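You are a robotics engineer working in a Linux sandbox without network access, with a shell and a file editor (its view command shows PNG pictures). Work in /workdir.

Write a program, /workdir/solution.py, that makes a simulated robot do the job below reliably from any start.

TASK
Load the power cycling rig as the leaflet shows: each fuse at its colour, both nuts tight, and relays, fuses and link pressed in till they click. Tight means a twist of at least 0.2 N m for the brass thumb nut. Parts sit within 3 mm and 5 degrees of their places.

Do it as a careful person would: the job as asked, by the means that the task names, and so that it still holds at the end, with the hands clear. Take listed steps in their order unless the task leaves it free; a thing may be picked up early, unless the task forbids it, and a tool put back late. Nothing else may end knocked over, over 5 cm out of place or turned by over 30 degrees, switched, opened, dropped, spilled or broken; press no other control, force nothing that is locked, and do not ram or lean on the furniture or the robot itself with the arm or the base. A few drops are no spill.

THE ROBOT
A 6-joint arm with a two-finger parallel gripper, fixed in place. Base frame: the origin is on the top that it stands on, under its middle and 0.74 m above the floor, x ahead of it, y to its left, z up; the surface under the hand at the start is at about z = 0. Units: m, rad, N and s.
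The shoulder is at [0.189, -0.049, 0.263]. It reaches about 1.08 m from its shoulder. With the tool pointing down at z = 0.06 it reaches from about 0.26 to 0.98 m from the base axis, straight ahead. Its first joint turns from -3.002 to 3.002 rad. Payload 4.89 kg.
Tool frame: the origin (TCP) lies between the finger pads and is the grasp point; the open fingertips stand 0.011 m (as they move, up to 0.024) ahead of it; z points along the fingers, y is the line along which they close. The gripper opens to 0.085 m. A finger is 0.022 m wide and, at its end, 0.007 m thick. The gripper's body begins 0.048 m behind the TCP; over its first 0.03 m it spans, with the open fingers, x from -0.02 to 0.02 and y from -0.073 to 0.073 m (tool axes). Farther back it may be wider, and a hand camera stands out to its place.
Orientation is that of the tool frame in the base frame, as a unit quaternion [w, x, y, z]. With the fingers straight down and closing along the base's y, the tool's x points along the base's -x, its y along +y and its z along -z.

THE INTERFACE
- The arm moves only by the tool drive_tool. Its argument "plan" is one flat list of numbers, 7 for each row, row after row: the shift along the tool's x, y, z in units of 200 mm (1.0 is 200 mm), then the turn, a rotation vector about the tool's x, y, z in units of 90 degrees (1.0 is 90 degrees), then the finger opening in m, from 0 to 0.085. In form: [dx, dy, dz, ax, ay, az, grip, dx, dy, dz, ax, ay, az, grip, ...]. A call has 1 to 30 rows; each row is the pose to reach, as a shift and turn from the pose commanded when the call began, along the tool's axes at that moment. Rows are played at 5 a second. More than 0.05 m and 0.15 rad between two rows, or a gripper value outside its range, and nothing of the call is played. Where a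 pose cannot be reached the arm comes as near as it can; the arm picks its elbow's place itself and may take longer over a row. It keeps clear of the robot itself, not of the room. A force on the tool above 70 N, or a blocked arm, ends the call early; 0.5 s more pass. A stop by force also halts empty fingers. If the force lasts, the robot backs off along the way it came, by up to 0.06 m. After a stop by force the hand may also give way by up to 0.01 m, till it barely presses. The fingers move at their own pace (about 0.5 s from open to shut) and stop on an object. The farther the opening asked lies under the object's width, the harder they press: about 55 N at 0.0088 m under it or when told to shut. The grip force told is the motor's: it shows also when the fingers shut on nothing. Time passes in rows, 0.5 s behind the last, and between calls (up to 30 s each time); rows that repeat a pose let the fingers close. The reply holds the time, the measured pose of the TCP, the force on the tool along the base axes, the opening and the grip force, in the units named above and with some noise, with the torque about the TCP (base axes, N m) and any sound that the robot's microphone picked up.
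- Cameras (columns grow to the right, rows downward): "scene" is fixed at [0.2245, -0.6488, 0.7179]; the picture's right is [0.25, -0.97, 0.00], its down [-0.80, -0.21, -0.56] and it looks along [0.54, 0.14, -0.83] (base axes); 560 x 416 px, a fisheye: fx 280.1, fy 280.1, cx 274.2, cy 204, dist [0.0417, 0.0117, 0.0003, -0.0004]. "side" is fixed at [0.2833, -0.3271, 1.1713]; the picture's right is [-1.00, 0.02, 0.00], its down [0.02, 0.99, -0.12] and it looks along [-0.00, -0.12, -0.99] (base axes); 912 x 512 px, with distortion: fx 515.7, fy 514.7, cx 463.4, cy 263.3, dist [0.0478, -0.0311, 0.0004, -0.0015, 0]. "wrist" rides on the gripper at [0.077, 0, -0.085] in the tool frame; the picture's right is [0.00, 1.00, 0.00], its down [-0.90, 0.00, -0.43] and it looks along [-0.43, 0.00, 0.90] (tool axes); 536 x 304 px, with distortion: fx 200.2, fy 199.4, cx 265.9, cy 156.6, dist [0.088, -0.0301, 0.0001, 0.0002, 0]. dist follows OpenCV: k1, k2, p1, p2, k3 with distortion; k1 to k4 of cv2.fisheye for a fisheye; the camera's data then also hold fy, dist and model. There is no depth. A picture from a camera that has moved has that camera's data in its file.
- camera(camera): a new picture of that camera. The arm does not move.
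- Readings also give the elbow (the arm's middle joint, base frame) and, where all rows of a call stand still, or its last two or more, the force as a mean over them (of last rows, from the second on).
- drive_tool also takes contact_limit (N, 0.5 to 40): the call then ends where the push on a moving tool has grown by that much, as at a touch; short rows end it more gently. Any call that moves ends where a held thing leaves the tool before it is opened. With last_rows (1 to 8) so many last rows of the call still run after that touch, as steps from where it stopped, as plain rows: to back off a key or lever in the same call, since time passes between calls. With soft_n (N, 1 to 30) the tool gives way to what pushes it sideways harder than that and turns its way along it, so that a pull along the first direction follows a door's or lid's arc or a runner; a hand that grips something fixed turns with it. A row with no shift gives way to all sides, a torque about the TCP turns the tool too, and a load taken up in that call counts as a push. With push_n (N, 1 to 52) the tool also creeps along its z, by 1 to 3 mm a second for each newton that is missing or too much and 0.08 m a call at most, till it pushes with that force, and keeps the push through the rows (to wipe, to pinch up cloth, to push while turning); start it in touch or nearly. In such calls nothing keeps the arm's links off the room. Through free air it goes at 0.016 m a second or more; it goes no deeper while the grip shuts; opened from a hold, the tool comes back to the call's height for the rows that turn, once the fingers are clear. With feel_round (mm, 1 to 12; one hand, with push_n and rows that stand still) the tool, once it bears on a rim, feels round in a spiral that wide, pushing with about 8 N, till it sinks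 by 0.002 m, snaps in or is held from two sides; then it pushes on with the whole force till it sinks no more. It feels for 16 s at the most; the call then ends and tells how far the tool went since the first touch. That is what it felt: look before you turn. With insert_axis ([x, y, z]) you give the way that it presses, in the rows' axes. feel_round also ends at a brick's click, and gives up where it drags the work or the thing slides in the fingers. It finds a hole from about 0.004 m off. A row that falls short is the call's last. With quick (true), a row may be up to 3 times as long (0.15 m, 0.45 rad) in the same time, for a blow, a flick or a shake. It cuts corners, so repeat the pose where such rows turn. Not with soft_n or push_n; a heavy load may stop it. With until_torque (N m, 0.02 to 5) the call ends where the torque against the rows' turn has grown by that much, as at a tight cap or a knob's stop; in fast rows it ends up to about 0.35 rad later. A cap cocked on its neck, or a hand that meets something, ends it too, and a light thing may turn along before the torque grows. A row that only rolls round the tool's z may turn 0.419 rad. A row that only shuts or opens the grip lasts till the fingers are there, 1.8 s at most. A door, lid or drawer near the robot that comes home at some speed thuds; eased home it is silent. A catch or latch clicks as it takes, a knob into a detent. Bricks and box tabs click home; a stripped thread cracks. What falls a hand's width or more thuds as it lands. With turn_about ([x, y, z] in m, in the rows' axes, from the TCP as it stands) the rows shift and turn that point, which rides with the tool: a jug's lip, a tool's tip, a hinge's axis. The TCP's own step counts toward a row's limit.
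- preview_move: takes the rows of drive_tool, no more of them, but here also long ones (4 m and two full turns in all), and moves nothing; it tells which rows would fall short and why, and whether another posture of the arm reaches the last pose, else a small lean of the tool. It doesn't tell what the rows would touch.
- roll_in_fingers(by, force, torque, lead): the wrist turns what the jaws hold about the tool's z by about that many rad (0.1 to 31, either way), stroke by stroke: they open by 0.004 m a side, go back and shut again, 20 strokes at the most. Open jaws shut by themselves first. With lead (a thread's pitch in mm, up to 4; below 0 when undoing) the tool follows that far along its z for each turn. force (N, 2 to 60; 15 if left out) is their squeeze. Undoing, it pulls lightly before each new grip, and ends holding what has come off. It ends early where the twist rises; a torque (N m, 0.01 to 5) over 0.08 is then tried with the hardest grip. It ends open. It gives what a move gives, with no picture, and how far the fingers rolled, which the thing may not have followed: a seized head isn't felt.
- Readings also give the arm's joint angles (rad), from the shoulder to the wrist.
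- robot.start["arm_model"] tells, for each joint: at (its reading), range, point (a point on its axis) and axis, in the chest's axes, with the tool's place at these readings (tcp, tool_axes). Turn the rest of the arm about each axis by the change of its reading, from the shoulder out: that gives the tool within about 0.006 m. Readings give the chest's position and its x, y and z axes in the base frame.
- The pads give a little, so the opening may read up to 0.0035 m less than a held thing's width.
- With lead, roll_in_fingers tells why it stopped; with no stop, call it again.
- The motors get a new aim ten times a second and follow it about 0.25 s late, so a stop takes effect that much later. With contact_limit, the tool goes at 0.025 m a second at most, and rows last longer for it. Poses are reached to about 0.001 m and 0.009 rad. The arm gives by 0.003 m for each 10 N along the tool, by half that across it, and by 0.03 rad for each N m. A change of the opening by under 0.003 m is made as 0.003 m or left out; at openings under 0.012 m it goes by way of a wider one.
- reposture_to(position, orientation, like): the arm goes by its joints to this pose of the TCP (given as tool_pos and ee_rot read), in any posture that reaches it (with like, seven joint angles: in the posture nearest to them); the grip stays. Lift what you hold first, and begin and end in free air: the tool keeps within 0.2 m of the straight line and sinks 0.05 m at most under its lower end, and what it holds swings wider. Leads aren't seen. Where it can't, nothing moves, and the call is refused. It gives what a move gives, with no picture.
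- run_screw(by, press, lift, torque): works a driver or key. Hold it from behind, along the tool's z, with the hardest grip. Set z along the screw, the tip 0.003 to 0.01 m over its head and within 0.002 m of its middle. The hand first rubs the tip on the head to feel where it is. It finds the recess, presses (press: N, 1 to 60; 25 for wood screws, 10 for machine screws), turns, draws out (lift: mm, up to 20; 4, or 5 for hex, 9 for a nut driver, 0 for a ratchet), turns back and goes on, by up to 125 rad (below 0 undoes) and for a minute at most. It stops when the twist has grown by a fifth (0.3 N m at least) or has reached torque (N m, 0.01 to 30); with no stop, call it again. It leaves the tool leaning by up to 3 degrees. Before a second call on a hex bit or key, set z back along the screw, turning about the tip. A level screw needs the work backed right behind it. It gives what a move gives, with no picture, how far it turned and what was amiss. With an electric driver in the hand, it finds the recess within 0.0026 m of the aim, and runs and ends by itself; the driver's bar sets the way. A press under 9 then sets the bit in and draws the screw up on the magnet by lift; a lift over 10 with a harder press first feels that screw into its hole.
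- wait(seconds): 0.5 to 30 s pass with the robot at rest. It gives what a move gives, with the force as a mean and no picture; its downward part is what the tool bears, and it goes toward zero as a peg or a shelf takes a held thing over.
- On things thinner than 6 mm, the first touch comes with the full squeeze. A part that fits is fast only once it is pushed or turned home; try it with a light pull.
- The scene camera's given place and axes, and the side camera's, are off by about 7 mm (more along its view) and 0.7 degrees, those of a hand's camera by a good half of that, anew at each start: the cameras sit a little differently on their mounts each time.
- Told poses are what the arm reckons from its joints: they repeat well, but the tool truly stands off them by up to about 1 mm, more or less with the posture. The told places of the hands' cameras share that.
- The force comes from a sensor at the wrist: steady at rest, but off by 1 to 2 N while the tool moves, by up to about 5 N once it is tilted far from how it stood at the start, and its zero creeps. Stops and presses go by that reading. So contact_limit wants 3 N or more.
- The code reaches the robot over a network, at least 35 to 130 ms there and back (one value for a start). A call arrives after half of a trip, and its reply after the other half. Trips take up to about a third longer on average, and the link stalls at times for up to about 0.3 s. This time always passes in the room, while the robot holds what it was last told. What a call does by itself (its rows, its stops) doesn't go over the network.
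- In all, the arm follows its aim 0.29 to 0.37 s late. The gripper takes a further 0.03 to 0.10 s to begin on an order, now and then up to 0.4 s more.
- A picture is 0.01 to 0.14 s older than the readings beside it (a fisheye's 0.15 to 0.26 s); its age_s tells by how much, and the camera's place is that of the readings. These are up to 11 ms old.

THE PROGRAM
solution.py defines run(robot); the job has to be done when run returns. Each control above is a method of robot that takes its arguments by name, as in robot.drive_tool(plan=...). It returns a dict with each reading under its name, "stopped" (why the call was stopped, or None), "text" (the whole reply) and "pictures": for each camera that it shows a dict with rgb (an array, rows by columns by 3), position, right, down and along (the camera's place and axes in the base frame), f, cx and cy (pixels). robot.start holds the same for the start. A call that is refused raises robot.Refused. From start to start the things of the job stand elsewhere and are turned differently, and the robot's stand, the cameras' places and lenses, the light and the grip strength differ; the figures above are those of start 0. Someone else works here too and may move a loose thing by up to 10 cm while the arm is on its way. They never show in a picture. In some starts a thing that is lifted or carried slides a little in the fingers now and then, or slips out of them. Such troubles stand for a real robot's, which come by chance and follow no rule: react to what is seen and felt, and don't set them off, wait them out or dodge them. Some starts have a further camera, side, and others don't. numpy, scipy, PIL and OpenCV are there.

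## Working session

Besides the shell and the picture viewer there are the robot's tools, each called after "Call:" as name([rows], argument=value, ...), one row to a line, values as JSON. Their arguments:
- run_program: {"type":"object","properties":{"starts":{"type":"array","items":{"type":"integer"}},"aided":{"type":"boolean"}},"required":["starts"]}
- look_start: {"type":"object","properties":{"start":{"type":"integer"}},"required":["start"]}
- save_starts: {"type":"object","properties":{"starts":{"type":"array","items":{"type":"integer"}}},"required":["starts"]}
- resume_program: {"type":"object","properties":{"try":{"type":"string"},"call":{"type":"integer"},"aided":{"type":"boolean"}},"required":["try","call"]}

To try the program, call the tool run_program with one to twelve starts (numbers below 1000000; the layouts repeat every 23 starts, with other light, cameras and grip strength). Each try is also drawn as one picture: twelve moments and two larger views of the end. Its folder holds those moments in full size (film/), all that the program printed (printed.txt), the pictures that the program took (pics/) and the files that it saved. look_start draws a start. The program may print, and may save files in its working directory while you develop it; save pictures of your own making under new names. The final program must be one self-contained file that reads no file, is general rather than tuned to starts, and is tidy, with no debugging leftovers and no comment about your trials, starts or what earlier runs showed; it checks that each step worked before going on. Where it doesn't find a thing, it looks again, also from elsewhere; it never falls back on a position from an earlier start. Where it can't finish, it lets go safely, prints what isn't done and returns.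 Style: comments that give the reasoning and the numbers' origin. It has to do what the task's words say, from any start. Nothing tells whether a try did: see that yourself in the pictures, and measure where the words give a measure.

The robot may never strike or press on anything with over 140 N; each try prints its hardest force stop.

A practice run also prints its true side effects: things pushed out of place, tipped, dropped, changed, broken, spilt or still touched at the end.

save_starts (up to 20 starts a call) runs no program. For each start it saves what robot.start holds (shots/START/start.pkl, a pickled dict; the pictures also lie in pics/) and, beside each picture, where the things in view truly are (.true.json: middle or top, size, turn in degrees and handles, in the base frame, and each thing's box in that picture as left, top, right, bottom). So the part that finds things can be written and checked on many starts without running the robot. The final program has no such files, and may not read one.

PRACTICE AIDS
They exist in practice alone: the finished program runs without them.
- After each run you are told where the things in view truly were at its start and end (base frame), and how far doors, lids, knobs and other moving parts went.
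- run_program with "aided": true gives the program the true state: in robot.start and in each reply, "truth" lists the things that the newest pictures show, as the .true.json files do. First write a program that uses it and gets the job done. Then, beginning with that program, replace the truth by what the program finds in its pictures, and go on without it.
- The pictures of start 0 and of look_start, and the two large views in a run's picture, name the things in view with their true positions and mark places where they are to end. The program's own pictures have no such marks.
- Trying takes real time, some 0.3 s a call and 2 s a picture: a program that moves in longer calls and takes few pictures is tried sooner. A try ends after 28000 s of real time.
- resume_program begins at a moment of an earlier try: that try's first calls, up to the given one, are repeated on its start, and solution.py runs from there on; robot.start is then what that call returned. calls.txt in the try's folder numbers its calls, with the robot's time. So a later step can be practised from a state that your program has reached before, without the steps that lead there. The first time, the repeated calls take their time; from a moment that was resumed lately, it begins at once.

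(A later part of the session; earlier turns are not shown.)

```bash
cd /workdir && cat src/80_job.py
```

```text
# ---------------------------------------------------------------- the job

MOST_SETBACKS, MOST_MOVES = 14, 90  # the 20 parts take some 35 moves and checks if all goes well
NUT_PITCH, NUT_TRAVEL = 1.0 * MM, 5.9 * MM  # from where the thread begins down to the bar
NUT_TWIST = 0.3  # N m; half as much again as "tight" asks for
# Each try at a place: where the part is aimed (mm), and the trust that it is still held as it was taken.
# The lead-ins catch it from about 1.5 mm off.
TRIES = (((0, 0), 1), ((0, 0), 0.35), ((1, 1), 1), ((-1, -1), 1), ((1, -1), 0.6), ((-1, 1), 0.6))
OVERTRAVEL = 0.012  # how far beyond a part's seat the hand may have to be told to go, since the arm gives


def sits(frame, place):
    """Whether a part at this pose in the rig's frame is in its place. A nut may be anywhere on its thread.

    Height and tilt tell that: a part that has sunk to its seat is held to half a millimetre on all sides."""
    off, upright = frame[:3, 3] - place.frame[:3, 3], (frame @ place.kind.twins)[:, 2, 2].max()
    lowest = -4 * MM - NUT_TRAVEL * (place.kind is NUT)
    return np.hypot(*off[:2]) < 4 * MM and lowest < off[2] < 2.2 * MM and upright > np.cos(6 * DEG)


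class Job:
    def __init__(self, robot):
        self.arm = Arm(robot)
        self.bench = Bench(self.arm)
        self.steps = []
        self.held = None  # the part in the fingers, in the tool's frame
        self.filled = {}  # the part in each place, by the place's name
        self.checked = set()  # the places in which their part has been seen since
        self.tight = False
        self.moves_aside = 0  # since a part last went in, or a setback

    # ---- choosing

    def shaken(self, worth):
        """After setbacks the choice is partly left to chance, so that the same mistake isn't made again."""
        return worth + self.bench.random.normal(0, min(self.bench.setbacks, 4))

    def moves_for(self, part, place):
        """The moves that bring a part nearer to its place, best first: straight there, or by way of the mat.

        Without a place it is only to be got out of the way."""
        bench, solids, others = self.bench, self.bench.solids(without=part), []

        def helpful(move):
            """Whether a good grasp follows, with some to spare, since the part won't come to lie just as planned."""
            return not place or any(then.grasp["worth"] > place.worth + 2 for then in
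                                    fitting_moves(Part(part.kind, move.goal), place, bench.rig, solids))
        if place:
            direct = fitting_moves(part, place, bench.rig, solids)
            for move in sorted(direct, key=lambda move: -self.shaken(move.grasp["worth"]))[:6]:
                if move.grasp["worth"] > place.worth or self.moves_aside > 1:
                    yield move
                else:
                    others.append(move)  # a weak grasp is for when laying the part down anew doesn't help
        kind, ways = part.kind, taking_ways(part, solids, bench.random)
        spots = list(itertools.islice(bench.free_spots(part.frame[:3, 3], solids), 3))
        while some_ways := list(itertools.islice(ways, 3)):
            for (start, grasps), spot in itertools.product(some_ways, spots):
                moves = putting_moves(kind, kind.rests, start, grasps, spot, solids)
                yield from itertools.islice(filter(helpful, moves), 2)
                # What lies upside down needs two quarter turns.
                yield from [move for move in moves if move.goal[2, 2] > part.frame[2, 2] + 0.7][:1]
                # What leans may have to be set down leaning, to settle by itself.
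                others += moves[:1] or putting_moves(kind, [start[:3, :3]], start, grasps, spot, solids)[:1]
            yield from others  # in the open it can be taken in more ways
            others = []

    def easiest(self, places):
        """The loose part that is best to take for one of the places. One that lies on the rig goes first."""
        def ease(part):
            place = next(place for place in places if place.kind is part.kind)
            moves = fitting_moves(part, place, self.bench.rig, self.bench.solids(without=part))
            on_rig = Solids([(self.bench.rig, BOARD)]).distance(part.frame[:3, 3] * [1, 1, 0] + UP * 0.02) < 0
            return self.shaken(moves[0].grasp["worth"] if moves else 0) + 50 * on_rig
        parts = []
        for kind, count in collections.Counter(place.kind for place in places).items():
            # If more are known than there are, those that fitted worst are ghosts.
            known = [part for part in self.bench.loose if part.kind is kind]
            parts += sorted(known, key=lambda part: -part.merit)[:count]
        if not parts:
            raise Trouble(f"no part was found for {places[0].name}")
        return max(parts, key=ease)

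    # ---- handling

    def take(self, part, move, views):
        """Takes a part up. False if the arm has no way there or on to where the move ends."""
        arm, bench, grasp = self.arm, self.bench, move.grasp
        tool, seat, others = move.start @ grasp["tool"], move.goal @ grasp["tool"], bench.solids(without=part)
        held = Part(part.kind, inverse(grasp["tool"]))
        onward = (shifted(tool, UP * HOVER), shifted(seat, UP * HOVER), grasp["width"], others, held.group)
        arm.grip = grasp["width"] + 2 * grasp["play"]
        if not (next(routes(*onward), None) and arm.travel(backed_off(tool), bench.solids(), then=[tool])
                and arm.way(*onward, then=[shifted(seat, -UP * OVERTRAVEL)])):
            return False
        # A last picture tells whether it has been moved meanwhile, and sharpens its place.
        view, near = bench.painted(arm.look()), others.near(part.frame[:3, 3], 0.2)
        barely = (0.3 * MM,) * 3 + (DEG,) * 3
        still = fitted_part(part.kind, part.frame, [view], near, spread=barely, reaches=(1.5, 1.5))
        note("pregrasp", part.merit, still.merit)
        if still.merit < 0.45:
            raise Trouble(f"the {part.kind.name} isn't where it was")
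        frame = fit_edges(part.kind, part.frame, views + [view] * 2, near, reaches=(2, 1.5, 1.5))[0]
        tool = frame @ inverse(part.frame) @ tool
        arm.slide(backed_off(tool, 0.022))
        arm.slide(tool, contact_limit=6)
        if arm.stopped and arm.tool[2, 3] > tool[2, 3] + 1.5 * MM:
            raise Trouble(f"the fingers met something beside the {part.kind.name}")
        held.frame = inverse(arm.tool) @ tool @ held.frame
        held.frame[1, 3] = inverse(grasp["tool"])[1, 3]  # the closing pads bring it to the middle
        arm.set_grip(grasp["width"] + MM)  # so the pads meet it gently, before they squeeze
        arm.set_grip(0)
        note("grip", grasp["width"], arm.opening, arm.force)
        # The pads give by up to 3.5 mm; a part taken askew is wider than it is square.
        if not -4 * MM < arm.opening - grasp["width"] < max(1.5 * MM, 2 * grasp["play"] - 10 * MM):
            raise Trouble(f"the fingers didn't close on the {part.kind.name}")
        self.held = held
        bench.loose.remove(part)
        arm.slide(shifted(arm.tool, UP * HOVER))
        return True

    def carry_over(self, goal, height):
        """Brings the held part to a height above a goal. False if the arm has no way."""
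        seat = goal @ inverse(self.held.frame)
        return self.arm.travel(shifted(seat, UP * height), self.bench.solids(), self.held.group,
                               then=[shifted(seat, -UP * OVERTRAVEL)])

    def let_go(self, play):
        """Opens the fingers and draws back. Returns the part, in the base frame."""
        arm = self.arm
        part, self.held = Part(self.held.kind, arm.tool @ self.held.frame), None
        arm.set_grip(min(arm.opening + 2 * play + 1.5 * MM, FULL_OPENING))
        arm.slide(backed_off(arm.tool))
        return part

    def put_down(self, goal):
        """Sets the held part on the mat, by touch, since it may have slid in the fingers. False if there's no way."""
        if not self.carry_over(goal, 0.03):
            return False
        self.arm.slide(shifted(self.arm.tool, -UP * 0.038), contact_limit=4)
        self.bench.loose.append(self.let_go(5 * MM))
        return True

    def put_aside(self):
        """Sets the held part down on any free spot; at need it may topple, or the fingertips may touch first."""
        arm, kind, solids = self.arm, self.held.kind, self.bench.solids()
        spots = list(self.bench.free_spots(arm.tool[:3, 3], solids))
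        for rests, deeper, spot in itertools.product((kind.rests, LYING), (0, 0.004, 0.008), spots):
            held = shifted(self.held.frame, UP * deeper)
            grasps = np.array([(inverse(held), arm.opening, 0, 0, 0)], GRASP)
            for move in putting_moves(kind, rests, None, grasps, spot, solids)[:4]:
                if self.put_down(move.goal @ inverse(held) @ self.held.frame):
                    return
        raise Trouble(f"the {kind.name} can't be put down")

    def sight_rig(self, held=()):
        """A view from over the rig, which updates its pose. Where fingers and glare hide too much, it steps back."""
        arm, bench = self.arm, self.bench
        view, here = arm.look(), arm.tool
        back = tool_facing(apply(bench.rig, VIAS.mean(0)), here[:3, :3], 0.21)
        if not bench.follow(view) and arm.travel(back, bench.solids(), held):
            if not (bench.follow(arm.look()) and arm.travel(here, bench.solids(), held)):
                raise Trouble("the rig isn't where it was")
        return view

    def insert(self, place, goal):
        """Lowers the held part into its place, pushes it home and lets go."""
        arm, bench, in_rig, taken = self.arm, self.bench, inverse(self.bench.rig) @ goal, self.held
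        if not self.carry_over(goal, place.depth + 0.025):
            raise Trouble(f"the arm has no way to carry the {taken.kind.name}")
        for aim, trust in TRIES:
            # One picture shows both the part in the fingers and the board, so the camera's errors cancel.
            view = self.sight_rig(self.held.group)
            self.held = held_part(taken, view, trust)
            note("hover", self.held.merit, (self.held.frame - taken.frame)[:3, 3] / MM,
                 rotvec_of(self.held.frame[:3, :3] @ taken.frame[:3, :3].T) / DEG, keep=(taken, self.held, in_rig, view))
            seat = bench.rig @ shifted(in_rig, np.r_[aim, 0] * MM) @ inverse(self.held.frame)
            if hand_clearance(seat[None], arm.opening, bench.solids(), MM)[0] < -2.5 * MM:
                raise Trouble(f"the {taken.kind.name} has slid too far in the fingers")
            arm.slide(shifted(seat, UP * (place.depth + 0.008)))
            short = arm.bear_down(shifted(seat, -UP * 0.008), place.push) - seat[2, 3]
            note("pressed", short / MM, arm.heard)
            # On a rim it stays 5 mm short or more. It may seem to go deeper, having slid in the fingers.
            if arm.clicked or place.push < CLICKING and -6 * MM < short < 3 * MM:
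                self.let_go(LETTING_GO)
                self.fill(place)
                return
            arm.slide(shifted(seat, UP * (place.depth + 0.025)))
            if short < 1.5 * MM:
                break  # it has given way in the fingers, and has to be taken anew
        raise Trouble(f"{place.name} doesn't go in")

    def fill(self, place):
        self.filled[place.name] = Part(place.kind, place.frame)
        self.bench.setbacks = self.moves_aside = 0
        self.bench.fitted.append(self.filled[place.name])

    def run_nut(self, place, height):
        """Turns a nut down until it is tight or has sunk to a height. Returns whether it is tight."""
        arm, bench, nut = self.arm, self.bench, self.filled[place.name]
        arm.grip = NUT.size[0] + 0.010
        # The fingertips stay 4 mm above the nut's underside, clear of the bar.
        middle = nut.frame[:3, 3] + UP * (fingertip(arm.grip) - NUT.size[2] / 2 + 4 * MM)
        tools = [pose(middle, facing_down(yaw)) for yaw in np.arange(4) * 90 * DEG]
        for tool in sorted(tools, key=lambda tool: abs(joints(bench.rig @ tool)[0][5])):
            if arm.travel(shifted(bench.rig @ tool, UP * 0.03), bench.solids(), then=[bench.rig @ tool]):
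                break
        else:
            raise Trouble(f"the arm has no way to {place.name}")
        self.sight_rig()
        tool, seated, tight = bench.rig @ tool, place.frame[2, 3] - NUT_TRAVEL, False
        arm.slide(shifted(tool, UP * 0.02))
        arm.slide(tool, contact_limit=6)
        while not tight and nut.frame[2, 3] > height + 0.05 * MM:
            rolled, tight = arm.roll(min(12, 2 * np.pi * (nut.frame[2, 3] - height) / NUT_PITCH))
            sunk = UP * NUT_PITCH * max(rolled, 0.1) / (2 * np.pi)
            tool = shifted(tool, -sunk * (nut.frame[2, 3] > seated))
            nut.frame = shifted(nut.frame, -sunk)
            note("rolled", rolled, tight, nut.frame[2, 3] / MM, (arm.tool - tool)[:3, 3] / MM, arm.stopped, arm.heard)
            arm.slide(pose(tool[:3, 3], turn(swing(arm.tool[:3, 2], -UP)) @ arm.tool[:3, :3]))
        arm.slide(shifted(arm.tool, UP * HOVER))
        return tight

    def tighten(self, first, second):
        """One nut alone would lever the bar's other end up, so the first waits just above the bar for the second."""
        seated = first.frame[2, 3] - NUT_TRAVEL
        self.checked -= {first.name, second.name}
        self.run_nut(first, seated + 0.8 * MM)
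        for place in (second, first, second):
            if not self.run_nut(place, seated - 3 * MM):
                raise Trouble(f"{place.name} turns without getting tight")
        self.tight = True

    # ---- the steps

    def move(self, part, place, views):
        """Makes the best move that the arm can for a part. False if there's none."""
        move = next((move for move in self.moves_for(part, place) if self.take(part, move, views)), None)
        if move is None:
            return False
        note("move", move.place and move.place.name, move.grasp["worth"], lean_of(move.start @ move.grasp["tool"]) / DEG,
             lean_of(move.goal @ move.grasp["tool"]) / DEG)
        if move.place:
            self.insert(place, move.goal)
            return True
        if not self.put_down(move.goal):
            self.put_aside()
        self.moves_aside += 1
        if self.moves_aside > 4:
            raise Trouble(f"moving the {part.kind.name} about doesn't help")
        return True

    def advance(self, places):
        """One move towards filling one of the places."""
        bench = self.bench
        part, views = bench.look_closely(self.easiest(places))
        note("close", part.kind.name, part.merit, apply(inverse(bench.rig), part.frame[:3, 3]) / MM,
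             angle_between(part.frame[:3, 2], UP) / DEG, keep=(part, views))
        places = [place for place in places if place.kind is part.kind]
        for place in places:
            if sits(inverse(bench.rig) @ part.frame, place):
                bench.loose.remove(part)
                self.fill(place)
                self.confirm(place, part)
                return
        if self.move(part, places[0], views):
            return
        # It is hemmed in, so a neighbour has to go first.
        gaps = {other: Solids([other.group]).distance(part.frame[:3, 3]) for other in bench.loose if other is not part}
        for other in sorted(gaps, key=gaps.get)[:3]:
            if gaps[other] < 0.06 and other in bench.loose:
                other, views = bench.look_closely(other)
                if self.move(other, None, views):
                    return
        raise Trouble(f"the hand can't take the {part.kind.name}")

    def confirm(self, place, seen):
        """Notes that a part was seen in its place, and for a nut how far down its thread."""
        self.checked.add(place.name)
        if place.kind is NUT:
            rise = (seen.frame - self.bench.rig @ place.frame)[2, 3]
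            self.filled[place.name].frame = shifted(place.frame, UP * rise)
            if self.tight and rise > 2 * MM - NUT_TRAVEL:
                self.tight = False
                raise Trouble(f"{place.name} isn't down on the bar")

    def inspect(self, places):
        """Looks at the parts in some places from three sides. One that isn't seen there counts as loose again."""
        bench = self.bench
        for _ in range(2):
            corners = np.concatenate([apply(place.frame, place.kind.corners) for place in places])
            views = bench.views_round(apply(bench.rig, corners))
            any(bench.follow(view) for view in views)
            for place in places:
                part, frame = self.filled[place.name], bench.rig @ place.frame
                rises = (1, -1.5, -4, -6) if place.kind is NUT else (0, 3, 6)  # mm; along the thread, or up to the rim
                guesses = [shifted(frame, UP * rise * MM) for rise in rises] + [frame @ pose(rotation=UPSIDE_DOWN)]
                seen = best_fit(part.kind, guesses, views, bench.solids(without=part))
                note("inspect", place.name, seen.merit, (seen.frame - frame)[:3, 3] / MM,
                     angle_between(seen.frame[:3, 2], UP) / DEG, keep=(seen, views))
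                if seen.merit > 0.45 and sits(inverse(bench.rig) @ seen.frame, place):
                    self.confirm(place, seen)
            places = [place for place in places if place.name not in self.checked]
            if not places:
                return
        for place in places:
            bench.fitted.remove(self.filled.pop(place.name))
            self.tight &= place.kind is not NUT
        raise Trouble(f"{places[0].name} isn't in its place")

    def free_hand(self):
        """Gets the hand empty and clear."""
        arm = self.arm
        if arm.empty:
            self.held = None
        if not self.held and arm.grip <= max(arm.opening - MM, 0):  # the fingers may be shut on something
            arm.set_grip(min(arm.opening + 0.008, FULL_OPENING))
        if arm.tool[2, 3] < 0.125:
            arm.slide(raised(arm.tool, min(0.13 - arm.tool[2, 3], 0.07)))
        if self.held:
            self.put_aside()

    def go_on(self):
        """Does the next thing that the leaflet asks for. False if there's nothing left."""
        for places in self.steps:
            empty = [place for place in places if place.name not in self.filled]
            unseen = [place for place in places if place.name in self.filled and place.name not in self.checked]
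            if unseen and (self.bench.setbacks or not empty):
                self.inspect(unseen)
            elif empty:
                self.advance(empty)
            elif places[0].kind is NUT and not self.tight:
                self.tighten(*places)
            else:
                continue
            return True
        return False

    def work(self):
        """Works through the steps. After any setback it empties the hand and looks at everything afresh."""
        setbacks, fresh = 0, False
        for _ in range(MOST_MOVES):
            try:
                if not fresh:
                    self.free_hand()
                    self.bench.look_round()
                    self.steps, fresh = leaflet_steps(self.bench.colours), True
                if not self.go_on():
                    return
            except (Trouble, self.arm.robot.Refused) as trouble:
                print(f"Setback: {trouble}.")
                note("TROUBLE", str(trouble), self.arm.stopped)
                setbacks, self.moves_aside, fresh = setbacks + 1, 0, False
                self.bench.setbacks += 1
                if setbacks > MOST_SETBACKS:
                    return
                # Until the bar holds them, the heat sinks are easily knocked off.
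                if all(part.kind is not BAR for part in self.bench.fitted):
                    self.checked -= {name for name, part in self.filled.items() if part.kind is SINK}

    def finish(self):
        """Leaves the hand empty and clear. If no free spot can be reached, a held part is set down where it is."""
        for last_resort in (False, False, True):
            try:
                if last_resort and self.held:
                    self.arm.slide(shifted(self.arm.tool, -UP * self.arm.tool[2, 3]), contact_limit=4)
                    self.let_go(LETTING_GO)
                self.free_hand()
                if self.bench.mat is not None:
                    self.arm.travel(pose([*OVERVIEWS[0], OVERVIEW_HEIGHT], facing_down(np.pi)), self.bench.solids())
                return
            except (Trouble, self.arm.robot.Refused) as trouble:
                print(f"Setback: {trouble}.")

    def left_undone(self):
        undone = [place.name for places in self.steps for place in places if place.name not in self.checked]
        return undone + ["tightening the nuts"] * (not self.tight) if self.steps else ["everything"]


def run(robot):
    job = Job(robot)
    job.work()
    job.finish()
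    undone = job.left_undone()
    print("Not done: " + ", ".join(undone) + "." if undone else "The rig is loaded.")
```

```bash
cd /workdir && cat src/30_view.py src/45_paint.py src/50_fit.py
```

```text
# ---------------------------------------------------------------- pictures

# The hand camera's usual place in the tool frame (columns: right, down, along), for choosing where to look from.
CAMERA = pose([0.077, 0, -0.0841], turn([0, -25.5 * DEG, 0]) @ yawed(90 * DEG))
SIGHT_AHEAD = 9 * DEG  # the picture's upper edge looks 12 degrees outwards from the tool's z; this leaves a margin
FAINT_EDGE = 0.35  # step per pixel in `View.tones`, a few times the pictures' grain
CLIPPED = 250  # a channel over this has lost its detail


def sample(image, pixels):
    """Bilinear values of an image at pixels (..., 2); 0 outside it."""
    flat = pixels.reshape(-1, 2).astype(np.float32)
    padded = np.resize(flat, (len(flat) // 512 + 1, 512, 2))  # remap limits a map's width and height
    values = cv2.remap(image, padded, None, cv2.INTER_LINEAR)
    return values.reshape((-1,) + image.shape[2:])[:len(flat)].reshape(pixels.shape[:-1] + image.shape[2:])


def axes_of(picture):
    return Rotation.from_matrix(np.column_stack([picture[k] for k in ("right", "down", "along")])).as_matrix()


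class Camera:
    """The hand camera's told place in the tool frame, and what is learnt about it during a run."""

    def __init__(self, picture, tool):
        self.told = inverse(tool) @ pose(picture["position"], axes_of(picture))
        self.mount_error = np.zeros(6)
        self.white = None

    @property
    def mount(self):
        return nudged(self.told, self.mount_error)


class View:
    """One picture of the hand camera, undistorted."""

    def __init__(self, camera, picture, tool_position, opening):
        self.camera, self.opening, self.maps, self.stack = camera, opening, {}, (None, None)
        self.lens = np.array([[picture["f"], 0, picture["cx"]], [0, picture.get("fy", picture["f"]), picture["cy"]],
                              [0, 0, 1]])
        rgb = np.asarray(picture["rgb"], np.float32)
        maps = cv2.initUndistortRectifyMap(self.lens, np.asarray(picture.get("dist", np.zeros(5)), float), None,
                                           self.lens, rgb.shape[1::-1], cv2.CV_32FC1)
        self.rgb = np.clip(cv2.remap(rgb, *maps, cv2.INTER_CUBIC), 0, 255)
        self.tones = cv2.GaussianBlur(np.sqrt(self.rgb + 8), (0, 0), 0.5)  # evens out edges in light and shade
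        self.burnt = cv2.erode(np.float32((self.rgb[..., 0] > CLIPPED) & (self.rgb.min(-1) > 200)), np.ones((3, 3)))
        self.inside = cv2.erode(cv2.remap(np.ones(rgb.shape[:2], np.uint8), *maps, cv2.INTER_NEAREST),
                                np.ones((5, 5)), borderValue=0)
        # The picture's axes are told with more digits than the tool's.
        self.tool = pose(tool_position, axes_of(picture) @ camera.told[:3, :3].T)
        self.free = self.inside * (1 - self.outline_of(self.tool, hand_boxes(opening), 7))

    @property
    def frame(self):
        return self.tool @ self.camera.mount

    def stacked(self, paints):
        """The maps of some paints, one under the other, with the free pixels as a second channel."""
        if self.stack[0] != paints:
            layers = [np.dstack([self.maps[paint], self.free]) for paint in paints]
            self.stack = (paints, np.vstack(layers).astype(np.float32))
        return self.stack[1]

    def project(self, points, frame=None):
        local = apply(inverse(self.frame if frame is None else frame), points) @ self.lens.T
        return local[..., :2] / np.maximum(local[..., 2:], 0.005)

    def outline_of(self, frame, boxes, grow):
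        """Mask of the pixels that boxes (low and high corners in `frame`) cover."""
        mask = np.zeros(self.inside.shape, np.uint8)
        for box in boxes:
            corners = self.project(apply(frame, corners_of(box)))
            cv2.fillConvexPoly(mask, cv2.convexHull(np.clip(corners, -5000, 5000).round().astype(np.int32)), 1)
        return cv2.dilate(mask, np.ones((grow, grow)))
# ---------------------------------------------------------------- telling paints apart

# Hue (middle and half width, degrees), then ranges of saturation and brightness, with the mat taken as white.
# Measured on the parts. Copper is "orange" and brass "yellow"; against the cream mat, white looks faintly blue.
PAINTS = {"orange": (22, 12, 0.20, 2, 0.3, 9), "yellow": (49, 13, 0.25, 2, 0.3, 9), "red": (357, 12, 0.22, 2, 0.2, 9),
          "green": (137, 22, 0.25, 2, 0.2, 9), "purple": (272, 20, 0.22, 2, 0.2, 9),
          "blue": (220, 10, 0.48, 2, 0.15, 9), "pink": (335, 22, 0.13, 0.36, 0.3, 9),
          "white": (215, 50, 0.05, 0.21, 0.4, 9), "black": (0, 999, -1, 0.45, -1, 0.42),
          "mat": (0, 999, -1, 0.06, 0.62, 1.07), "table": (203, 8, 0.28, 0.50, 0.45, 9),
          "board": (160, 11, 0.25, 2, 0.2, 9), "pocket": (41, 9, 0.10, 0.45, 0.15, 9)}


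def mat_colour(views, mat):
    """The mat's colour in the pictures: the middle of its lighter half, beside the board."""
    points = plane_grid(mat, np.arange(-110, 190, 6) * MM, np.r_[-370:-170:6, 170:370:6] * MM, MAT_TOP).reshape(-1, 3)
    colours = np.concatenate([sample(view.rgb, view.project(points))[sample(view.free, view.project(points)) > 0]
                              for view in views])
    colours = colours[colours.max(1) < CLIPPED]
    return np.median(colours[colours.sum(1) > np.median(colours.sum(1))], 0)


def within(values, low, high, soft):
    return np.clip(np.minimum(values - low, high - values) / soft + 0.5, 0, 1)


def paint_shares(rgb, white):
    """For each paint, how surely (0 to 1) each pixel has it."""
    relative = (rgb / white).astype(np.float32)
    relative[..., 2] *= 1 + 0.035 * within(relative[..., 1], -1, 0.9, 0.2)  # the mat's shade is that much warmer
    hue, saturation, brightness = np.moveaxis(cv2.cvtColor(relative, cv2.COLOR_RGB2HSV), -1, 0)
    shares = {name: within((hue - middle + 180) % 360 - 180, -half, half, 6)
              * within(saturation, pale, deep, 0.03 + 0.3 * max(pale, 0)) * within(brightness, dark, light, 0.15)
              for name, (middle, half, pale, deep, dark, light) in PAINTS.items()}
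    # Where red is clipped, orange drifts towards yellow, and a pale spot may be the mat as well as something white.
    clipped = within(rgb[..., 0], CLIPPED, 999, 6)
    shares["orange"] = np.maximum(shares["orange"], shares["yellow"] * clipped * within(hue, 0, 44, 6))
    burnt = clipped * (saturation < 0.2)
    shares["mat"] *= (1 - burnt) * within(relative[..., 2] - relative[..., 0], -1, 0.025 * brightness, 0.03)
    shares["white"] += burnt * (0.4 - shares["white"])
    return shares


def paint_maps(view, mat, rig):
    """For each paint, what each pixel says for a part's face of that paint showing there: from 1 down to -1.

    Bare mat, table or board speaks against it. Glare hardly does, nor anything else, which may stand in front."""
    shares = paint_shares(cv2.GaussianBlur(view.rgb, (0, 0), 0.7), view.camera.white)
    grey = view.tones.mean(-1)
    shares["hole"] = within(cv2.GaussianBlur(grey, (0, 0), 4) - grey, 1.5, 99, 2)  # darker than all round it
    holders, board = view.outline_of(mat, HOLDERS, 3), view.outline_of(rig, BOARD + POCKETS + STUDS, 3)
    dull = view.rgb[..., 0] < 0.85 * view.camera.white[0]
    # The holders and the rig have paints of their own that would pass for a part's.
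    shares["white"] *= 1 - holders * dull
    shares["black"] *= 1 - np.maximum(holders, view.outline_of(rig, SOCKETS, 3))
    shares["green"] *= 1 - board * shares["board"]
    for paint in ("yellow", "orange"):
        shares[paint] *= 1 - board * shares["pocket"]
    bare = np.max([shares["mat"] * (1 - np.maximum(holders, board)), shares["table"], shares["board"] * board], 0)
    return {paint: np.float16(cv2.GaussianBlur(1.2 * shares[paint] - 0.2 - 0.8 * bare, (0, 0), 1.0) * view.free)
            for paint in {paint for kind in KIT for paint in kind.paints}}


def dot_colours(views, rig):
    """The colour of each channel's dot, by its rank in greenness; that holds in any light."""
    red, green, _ = np.array([sample(view.rgb, view.project(apply(rig, COLOUR_DOTS))) for view in views]).T
    ranks = np.nanmedian(np.where(red > 0, (green - red) / (green + red + 1), np.nan), 1).argsort().argsort()
    return [("red", "orange", "yellow", "green")[rank] for rank in ranks]
# ---------------------------------------------------------------- fitting a part's model to pictures

BLIND = 0.7


def edge_pulls(edges, own, frame, view, blockers, reach):
    """Looks across each visible model edge for the picture's nearest edge, up to `reach` pixels away.

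    Returns how far off it lies (px), how sure that is (0 to 1), how the model edge moves across the picture
    with a small step of `frame`, and whether the picture is burnt out there."""
    eye = apply(inverse(frame), view.frame[:3, 3])
    sight = unit(eye - edges[:, :3])
    # The two edges of a face that is seen edge-on would blur into one.
    edges = edges[np.maximum(np.sum(sight * edges[:, 6:9], 1), np.sum(sight * edges[:, 9:12], 1)) > 0.07]
    edges = edges[~own.hide(edges[:, :3], eye) & ~blockers.hide(apply(frame, edges[:, :3]), view.frame[:3, 3])]
    to_camera = inverse(view.frame) @ frame
    seen = apply(to_camera, edges[:, :3]) @ view.lens.T
    pixels = seen[:, :2] / np.maximum(seen[:, 2:], 0.005)
    keep = sample(view.free, pixels) > 0
    edges, seen, pixels = edges[keep], seen[keep], pixels[keep]
    by_point = (view.lens[:2] - pixels[:, :, None] * view.lens[2]) / seen[:, 2:, None] @ to_camera[:3, :3]
    along = unit(np.einsum("nij,nj->ni", by_point, edges[:, 3:6]))
    across = along[:, ::-1] * [1, -1]
    moves = np.einsum("ni,nij->nj", across, by_point)

    offsets = np.arange(-reach - 1, reach + 1.1, 0.5)
    lines = pixels[:, None] + offsets[:, None] * across[:, None]
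    colours = sum(sample(view.tones, lines + k * along[:, None]) for k in (-1, 0, 1)) / 3
    contrast = np.linalg.norm(colours[:, 2:] - colours[:, :-2], axis=-1)
    before, middle, after = contrast[:, :-2], contrast[:, 1:-1], contrast[:, 2:]
    offsets = offsets[2:-2]
    # A faint edge where it is expected counts for more than a strong one farther off.
    sure = middle ** 2 / (middle ** 2 + FAINT_EDGE ** 2) * (middle >= np.maximum(before, after))
    best = np.arange(len(edges)), (sure * np.exp(-(offsets / reach) ** 2)).argmax(1)
    peak = (after - before)[best] / np.maximum(2 * (2 * middle - before - after)[best], 1e-6)
    return (offsets[best[1]] + 0.5 * np.clip(peak, -1, 1), sure[best],
            np.hstack([moves, np.cross(edges[:, :3], moves)]), sample(view.burnt, pixels))


def fit_edges(kind, frame, views, blockers, spread=(4 * MM,) * 3 + (0.3,) * 3, reaches=(3, 2, 2, 1.5, 1.5)):
    """Moves a part's pose onto the edges in the views. Also returns how many points on them then match, of how many.

    `spread` is how far it may be off along and about its own axes."""
    start, firmness = frame, np.diag(1 / np.square(spread))
    for reach in reaches:
        pulls = [edge_pulls(kind.edges, kind.core, frame, view, blockers, reach) for view in views]
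        off, sure, moves, burnt = (np.concatenate(column) for column in zip(*pulls))
        # Neighbouring points on an edge err together, so each counts as good to a pixel only.
        weights = sure / (1 + (off / (0.35 * reach)) ** 2) ** 2
        moved = inverse(start) @ frame
        frame = nudged(frame, np.linalg.solve(moves.T @ (moves * weights[:, None]) + firmness, moves.T @ (weights * off)
                                              - firmness @ np.r_[moved[:3, 3], rotvec_of(moved[:3, :3])]))
    # No edge can show where the picture is burnt out, so it counts for little that none does.
    return frame, sure @ np.exp(-(off / 0.7) ** 2), np.sum(1 - BLIND * burnt)


def paint_scores(kind, frames, views):
    """For each pose, the area (m2) that shows the kind's paints less that which doesn't, and the area in view."""
    points = np.c_[kind.points, np.ones(len(kind.points))].T.astype(np.float32)
    sums = np.zeros((len(frames), 2))
    for view in views:
        in_camera = inverse(view.frame) @ frames
        eyes = -np.einsum("nji,nj->ni", in_camera[:, :3, :3], in_camera[:, :3, 3])
        x, y, depth = np.moveaxis((view.lens @ in_camera[:, :3]).astype(np.float32) @ points, 1, 0)
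        height, depth = len(view.free), np.maximum(depth, 0.005)
        rows = np.clip(y / depth, 0, height - 1) + (height * kind.paint).astype(np.float32)
        values = cv2.remap(view.stacked(kind.paints), x / depth, rows, cv2.INTER_LINEAR)
        sums += np.einsum("ns,nsc->nc", kind.shown[(eyes @ SIGHTS.T).argmax(1)], values)
    return sums.T / len(views)


def resting(kind, spot, rotation):
    """The pose of a part that rests on a spot, turned so."""
    return pose(spot - UP * (kind.corners @ rotation.T)[:, 2].min(), rotation)


def distinct(frames, apart):
    """The frames less those that are like an earlier one, or like it turned half round."""
    alike = ((np.linalg.norm(frames[:, None, :3, 3] - frames[None, :, :3, 3], axis=-1) < apart)
             & (frames[:, :3, 2] @ frames[:, :3, 2].T > 0.96) & (np.abs(frames[:, :3, 0] @ frames[:, :3, 0].T) > 0.96))
    return frames[~np.tril(alike, -1).any(1)]


def breed(kind, chains, worth, sizes, tilt, random):
    """Improves poses by keeping the best of random steps that shrink; level ones, or with `tilt` any."""
    brood, stride = 12, np.maximum(kind.size / 8, 3 * MM)
    for size in sizes:
        young = np.repeat(chains, brood, 0)
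        scale = size * (np.arange(len(young))[:, None] % brood > 0)  # each brood keeps its parent
        young[:, :3, 3] += np.einsum("nij,nj->ni", young[:, :3, :3], random.normal(0, scale * stride)) * [1, 1, tilt]
        turns = random.normal(0, scale * np.array([tilt, tilt, 1]) * 9 * MM / kind.size.max())
        young[:, :3, :3] = Rotation.from_rotvec(turns).as_matrix() @ young[:, :3, :3]
        values = worth(young).reshape(len(chains), brood)
        best = young.reshape(-1, brood, 4, 4)[np.arange(len(chains)), values.argmax(1)]
        chains = distinct(best[np.argsort(-values.max(1))], 1.4 * stride.max())[:max(8, len(chains) - 1)]
    return chains


def search_pose(kind, spot, views, ground, random):
    """Likely poses of a part near a spot on the ground: some that lie flat, as most do, and some that needn't."""
    def worth(frames):
        points = np.einsum("nij,cj->nci", frames[:, :3, :3], [*kind.corners, kind.middle]) + frames[:, None, :3, 3]
        lowest = ground.distance(points).min(1)
        # Sinking into the ground costs more than hovering, since it may lie on something.
        sunk = np.maximum(-lowest - MM, 0)
        return paint_scores(kind, frames, views)[0] - 0.002 * np.abs(lowest) - 0.01 * sunk - 8 * sunk ** 2

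    chains = []
    for lying in LYING:
        frames = np.array([resting(kind, spot, yawed(yaw) @ lying) for yaw in np.arange(0, 360, 2.25) * DEG])
        offsets = random.normal(0, np.maximum(kind.size / 6, 4 * MM), (len(frames), 3))
        frames[:, :3, 3] += np.einsum("nij,nj->ni", frames[:, :3, :3], offsets) * [1, 1, 0]
        chains += [quarter[worth(quarter).argmax()] for quarter in np.split(frames, 4)]
    flat = breed(kind, np.array(chains), worth, np.geomspace(1, 0.2, 12), False, random)
    return [*flat[:5], *breed(kind, flat, worth, np.geomspace(1, 0.1, 40), True, random)[:5]]


def fitted_part(kind, frame, views, blockers, **how):
    """A part fitted to the views from a rough pose, with the merit of that fit."""
    frame, matched, count = fit_edges(kind, frame, views, blockers, **how)
    # A view shows about 0.4 of all edges. Where far fewer show, a good share of them is no proof.
    edge_share = matched / max(count, 0.17 * len(kind.edges) * min(len(views), 3))
    score, area = paint_scores(kind, frame[None], views)[:, 0]
    return Part(kind, frame, edge_share + 0.5 * score / max(area, 1e-4))


def best_of(parts, views):
    """Of several fits of one part, the likeliest: sound, accounting for most of its paint, and upright if in doubt."""
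    kind, frames = parts[0].kind, np.array([part.frame for part in parts])
    painted = paint_scores(kind, frames, views)[0]
    upright = (frames[:, 2, 2] > 0.55) * (kind in (BAR, NUT))
    return parts[np.argmax([part.merit for part in parts] + 0.5 * painted / max(painted.max(), 1e-4) + 0.1 * upright)]


def levelled(frame):
    """Level poses with the heading of the given one, and beside and below it by an edge's reach in the pictures."""
    level = pose(frame[:3, 3], yawed(np.arctan2(frame[1, 0], frame[0, 0])))
    return [level @ pose([0, y * MM, z * MM]) for y in (-4, 0, 4) for z in (0, -4)]


def best_fit(kind, frames, views, blockers):
    """The best fit from some rough poses.

    It may have caught on the wrong edges, so it is tried again slid lengthways, turned over, and slightly tipped.
    The bar is also tried level, since in bright light its outline hardly tells how it is rolled."""
    changes = ([pose([x, 0, 0]) for x in np.r_[-15:0:3, 3:16:3] * MM if abs(x) < kind.size[0] / 6]
               + [pose(2 * kind.middle, UPSIDE_DOWN)]
               + [pose(rotation=turn(axis * tip * MM / (kind.size * (1 - axis)).max()))
                  for axis in np.eye(3) for tip in (-4.5, 4.5)])
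    best, last = best_of([fitted_part(kind, frame, views, blockers) for frame in frames], views), 0.4
    while best.merit > last + 0.04:
        last, frames = best.merit, [best.frame @ change for change in changes] + levelled(best.frame) * (kind is BAR)
        best = best_of([best] + [fitted_part(kind, frame, views, blockers) for frame in frames], views)
    return best


def spots_of(paint, views, grid, known):
    """The points of a grid on the ground above which the views agree on a paint, outside `known` solids; best first."""
    levels = grid + UP * np.reshape([0.010, 0.026, 0.040, 0.054], (4, 1, 1, 1))
    sums = sum(sample(view.stacked([paint]), view.project(levels)) for view in views)
    shares = np.maximum(sums[..., 0] / (sums[..., 1] + 1), 0) * (known.distance(levels) > 5 * MM)
    # Only on the rig can a part that fell lie higher up, on the pockets or on the parts in them.
    on_rig = grid[..., 2] > MAT_TOP
    shares[2:] *= on_rig
    # A part makes a narrow peak; glare makes a wide one, which is taken off.
    share = cv2.GaussianBlur(shares.max(0), (0, 0), 1.3) - 0.7 * cv2.GaussianBlur(shares.max(0), (0, 0), 6)
    peaks = (share == cv2.dilate(share, np.ones((7, 7)))) & (share > 0.03) & (sums[0, ..., 1] > 1.5)
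    floors = grid + UP * (0.014 * shares.argmax(0) * on_rig)[..., None]
    return floors[peaks][np.argsort(-share[peaks])]


def views_of_spot(views, spot, count=6):
    """The nearest views that show a spot."""
    ring = spot + 0.012 * SIGHTS[::40]
    showing = [view for view in views if sample(view.free, view.project(ring)).mean() > 0.6]
    return sorted(showing, key=lambda view: np.linalg.norm(view.frame[:3, 3] - spot))[:count]


def held_part(part, view, trust):
    """Where a part is in the fingers now (frames in the tool's). The pads leave it free to slide and turn.

    An edge behind it may pass for one of its own, so the picture has to outweigh the `trust` in its known pose."""
    hand, closing = Solids([(view.tool, hand_boxes(view.opening))]), np.abs(part.frame[1, :3]) > 0.9
    middle, down = part.frame[:3, 3], -view.tool[2, :3]
    sight = unit((middle - CAMERA[:3, 3]) * [1, 0, 1])
    across = np.cross([0, 1, 0], sight)
    fits = []
    for far, (angle, loose) in itertools.product(np.arange(-3, 4) * 1.5 * MM, ((0, 0.3), (0, 2), (-6, 2), (6, 2))):
        slid = pose(middle + across * far, turn([0, angle * DEG, 0]) @ part.frame[:3, :3])
        spread = np.r_[np.where(closing, 0.4, 1) * MM, np.where(closing, loose, 0.5) * DEG]
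        frame, matched, count = fit_edges(part.kind, view.tool @ slid, [view], hand, spread)
        frame = inverse(view.tool) @ frame
        share = (matched + 5) / (count + 10)  # a few points say little either way
        change = (0.08 * abs((frame[:3, 3] - middle) @ across) / MM
                  + 0.05 * abs(rotvec_of(frame[:3, :3] @ part.frame[:3, :3].T)[1]) / DEG)
        fits.append((share - trust * change, share, frame))
    _, share, frame = max(fits, key=lambda fit: fit[0])
    # One view hardly tells how far away it is, so it is taken to have moved along the sight as a slide downwards would.
    moved = (frame[:3, 3] - middle) @ across
    slide = np.clip(moved / (down @ across), 0, 2.5 * abs(moved)) if abs(moved) > MM else 0
    return Part(part.kind, shifted(frame, sight * ((middle + slide * down - frame[:3, 3]) @ sight)), share)
```

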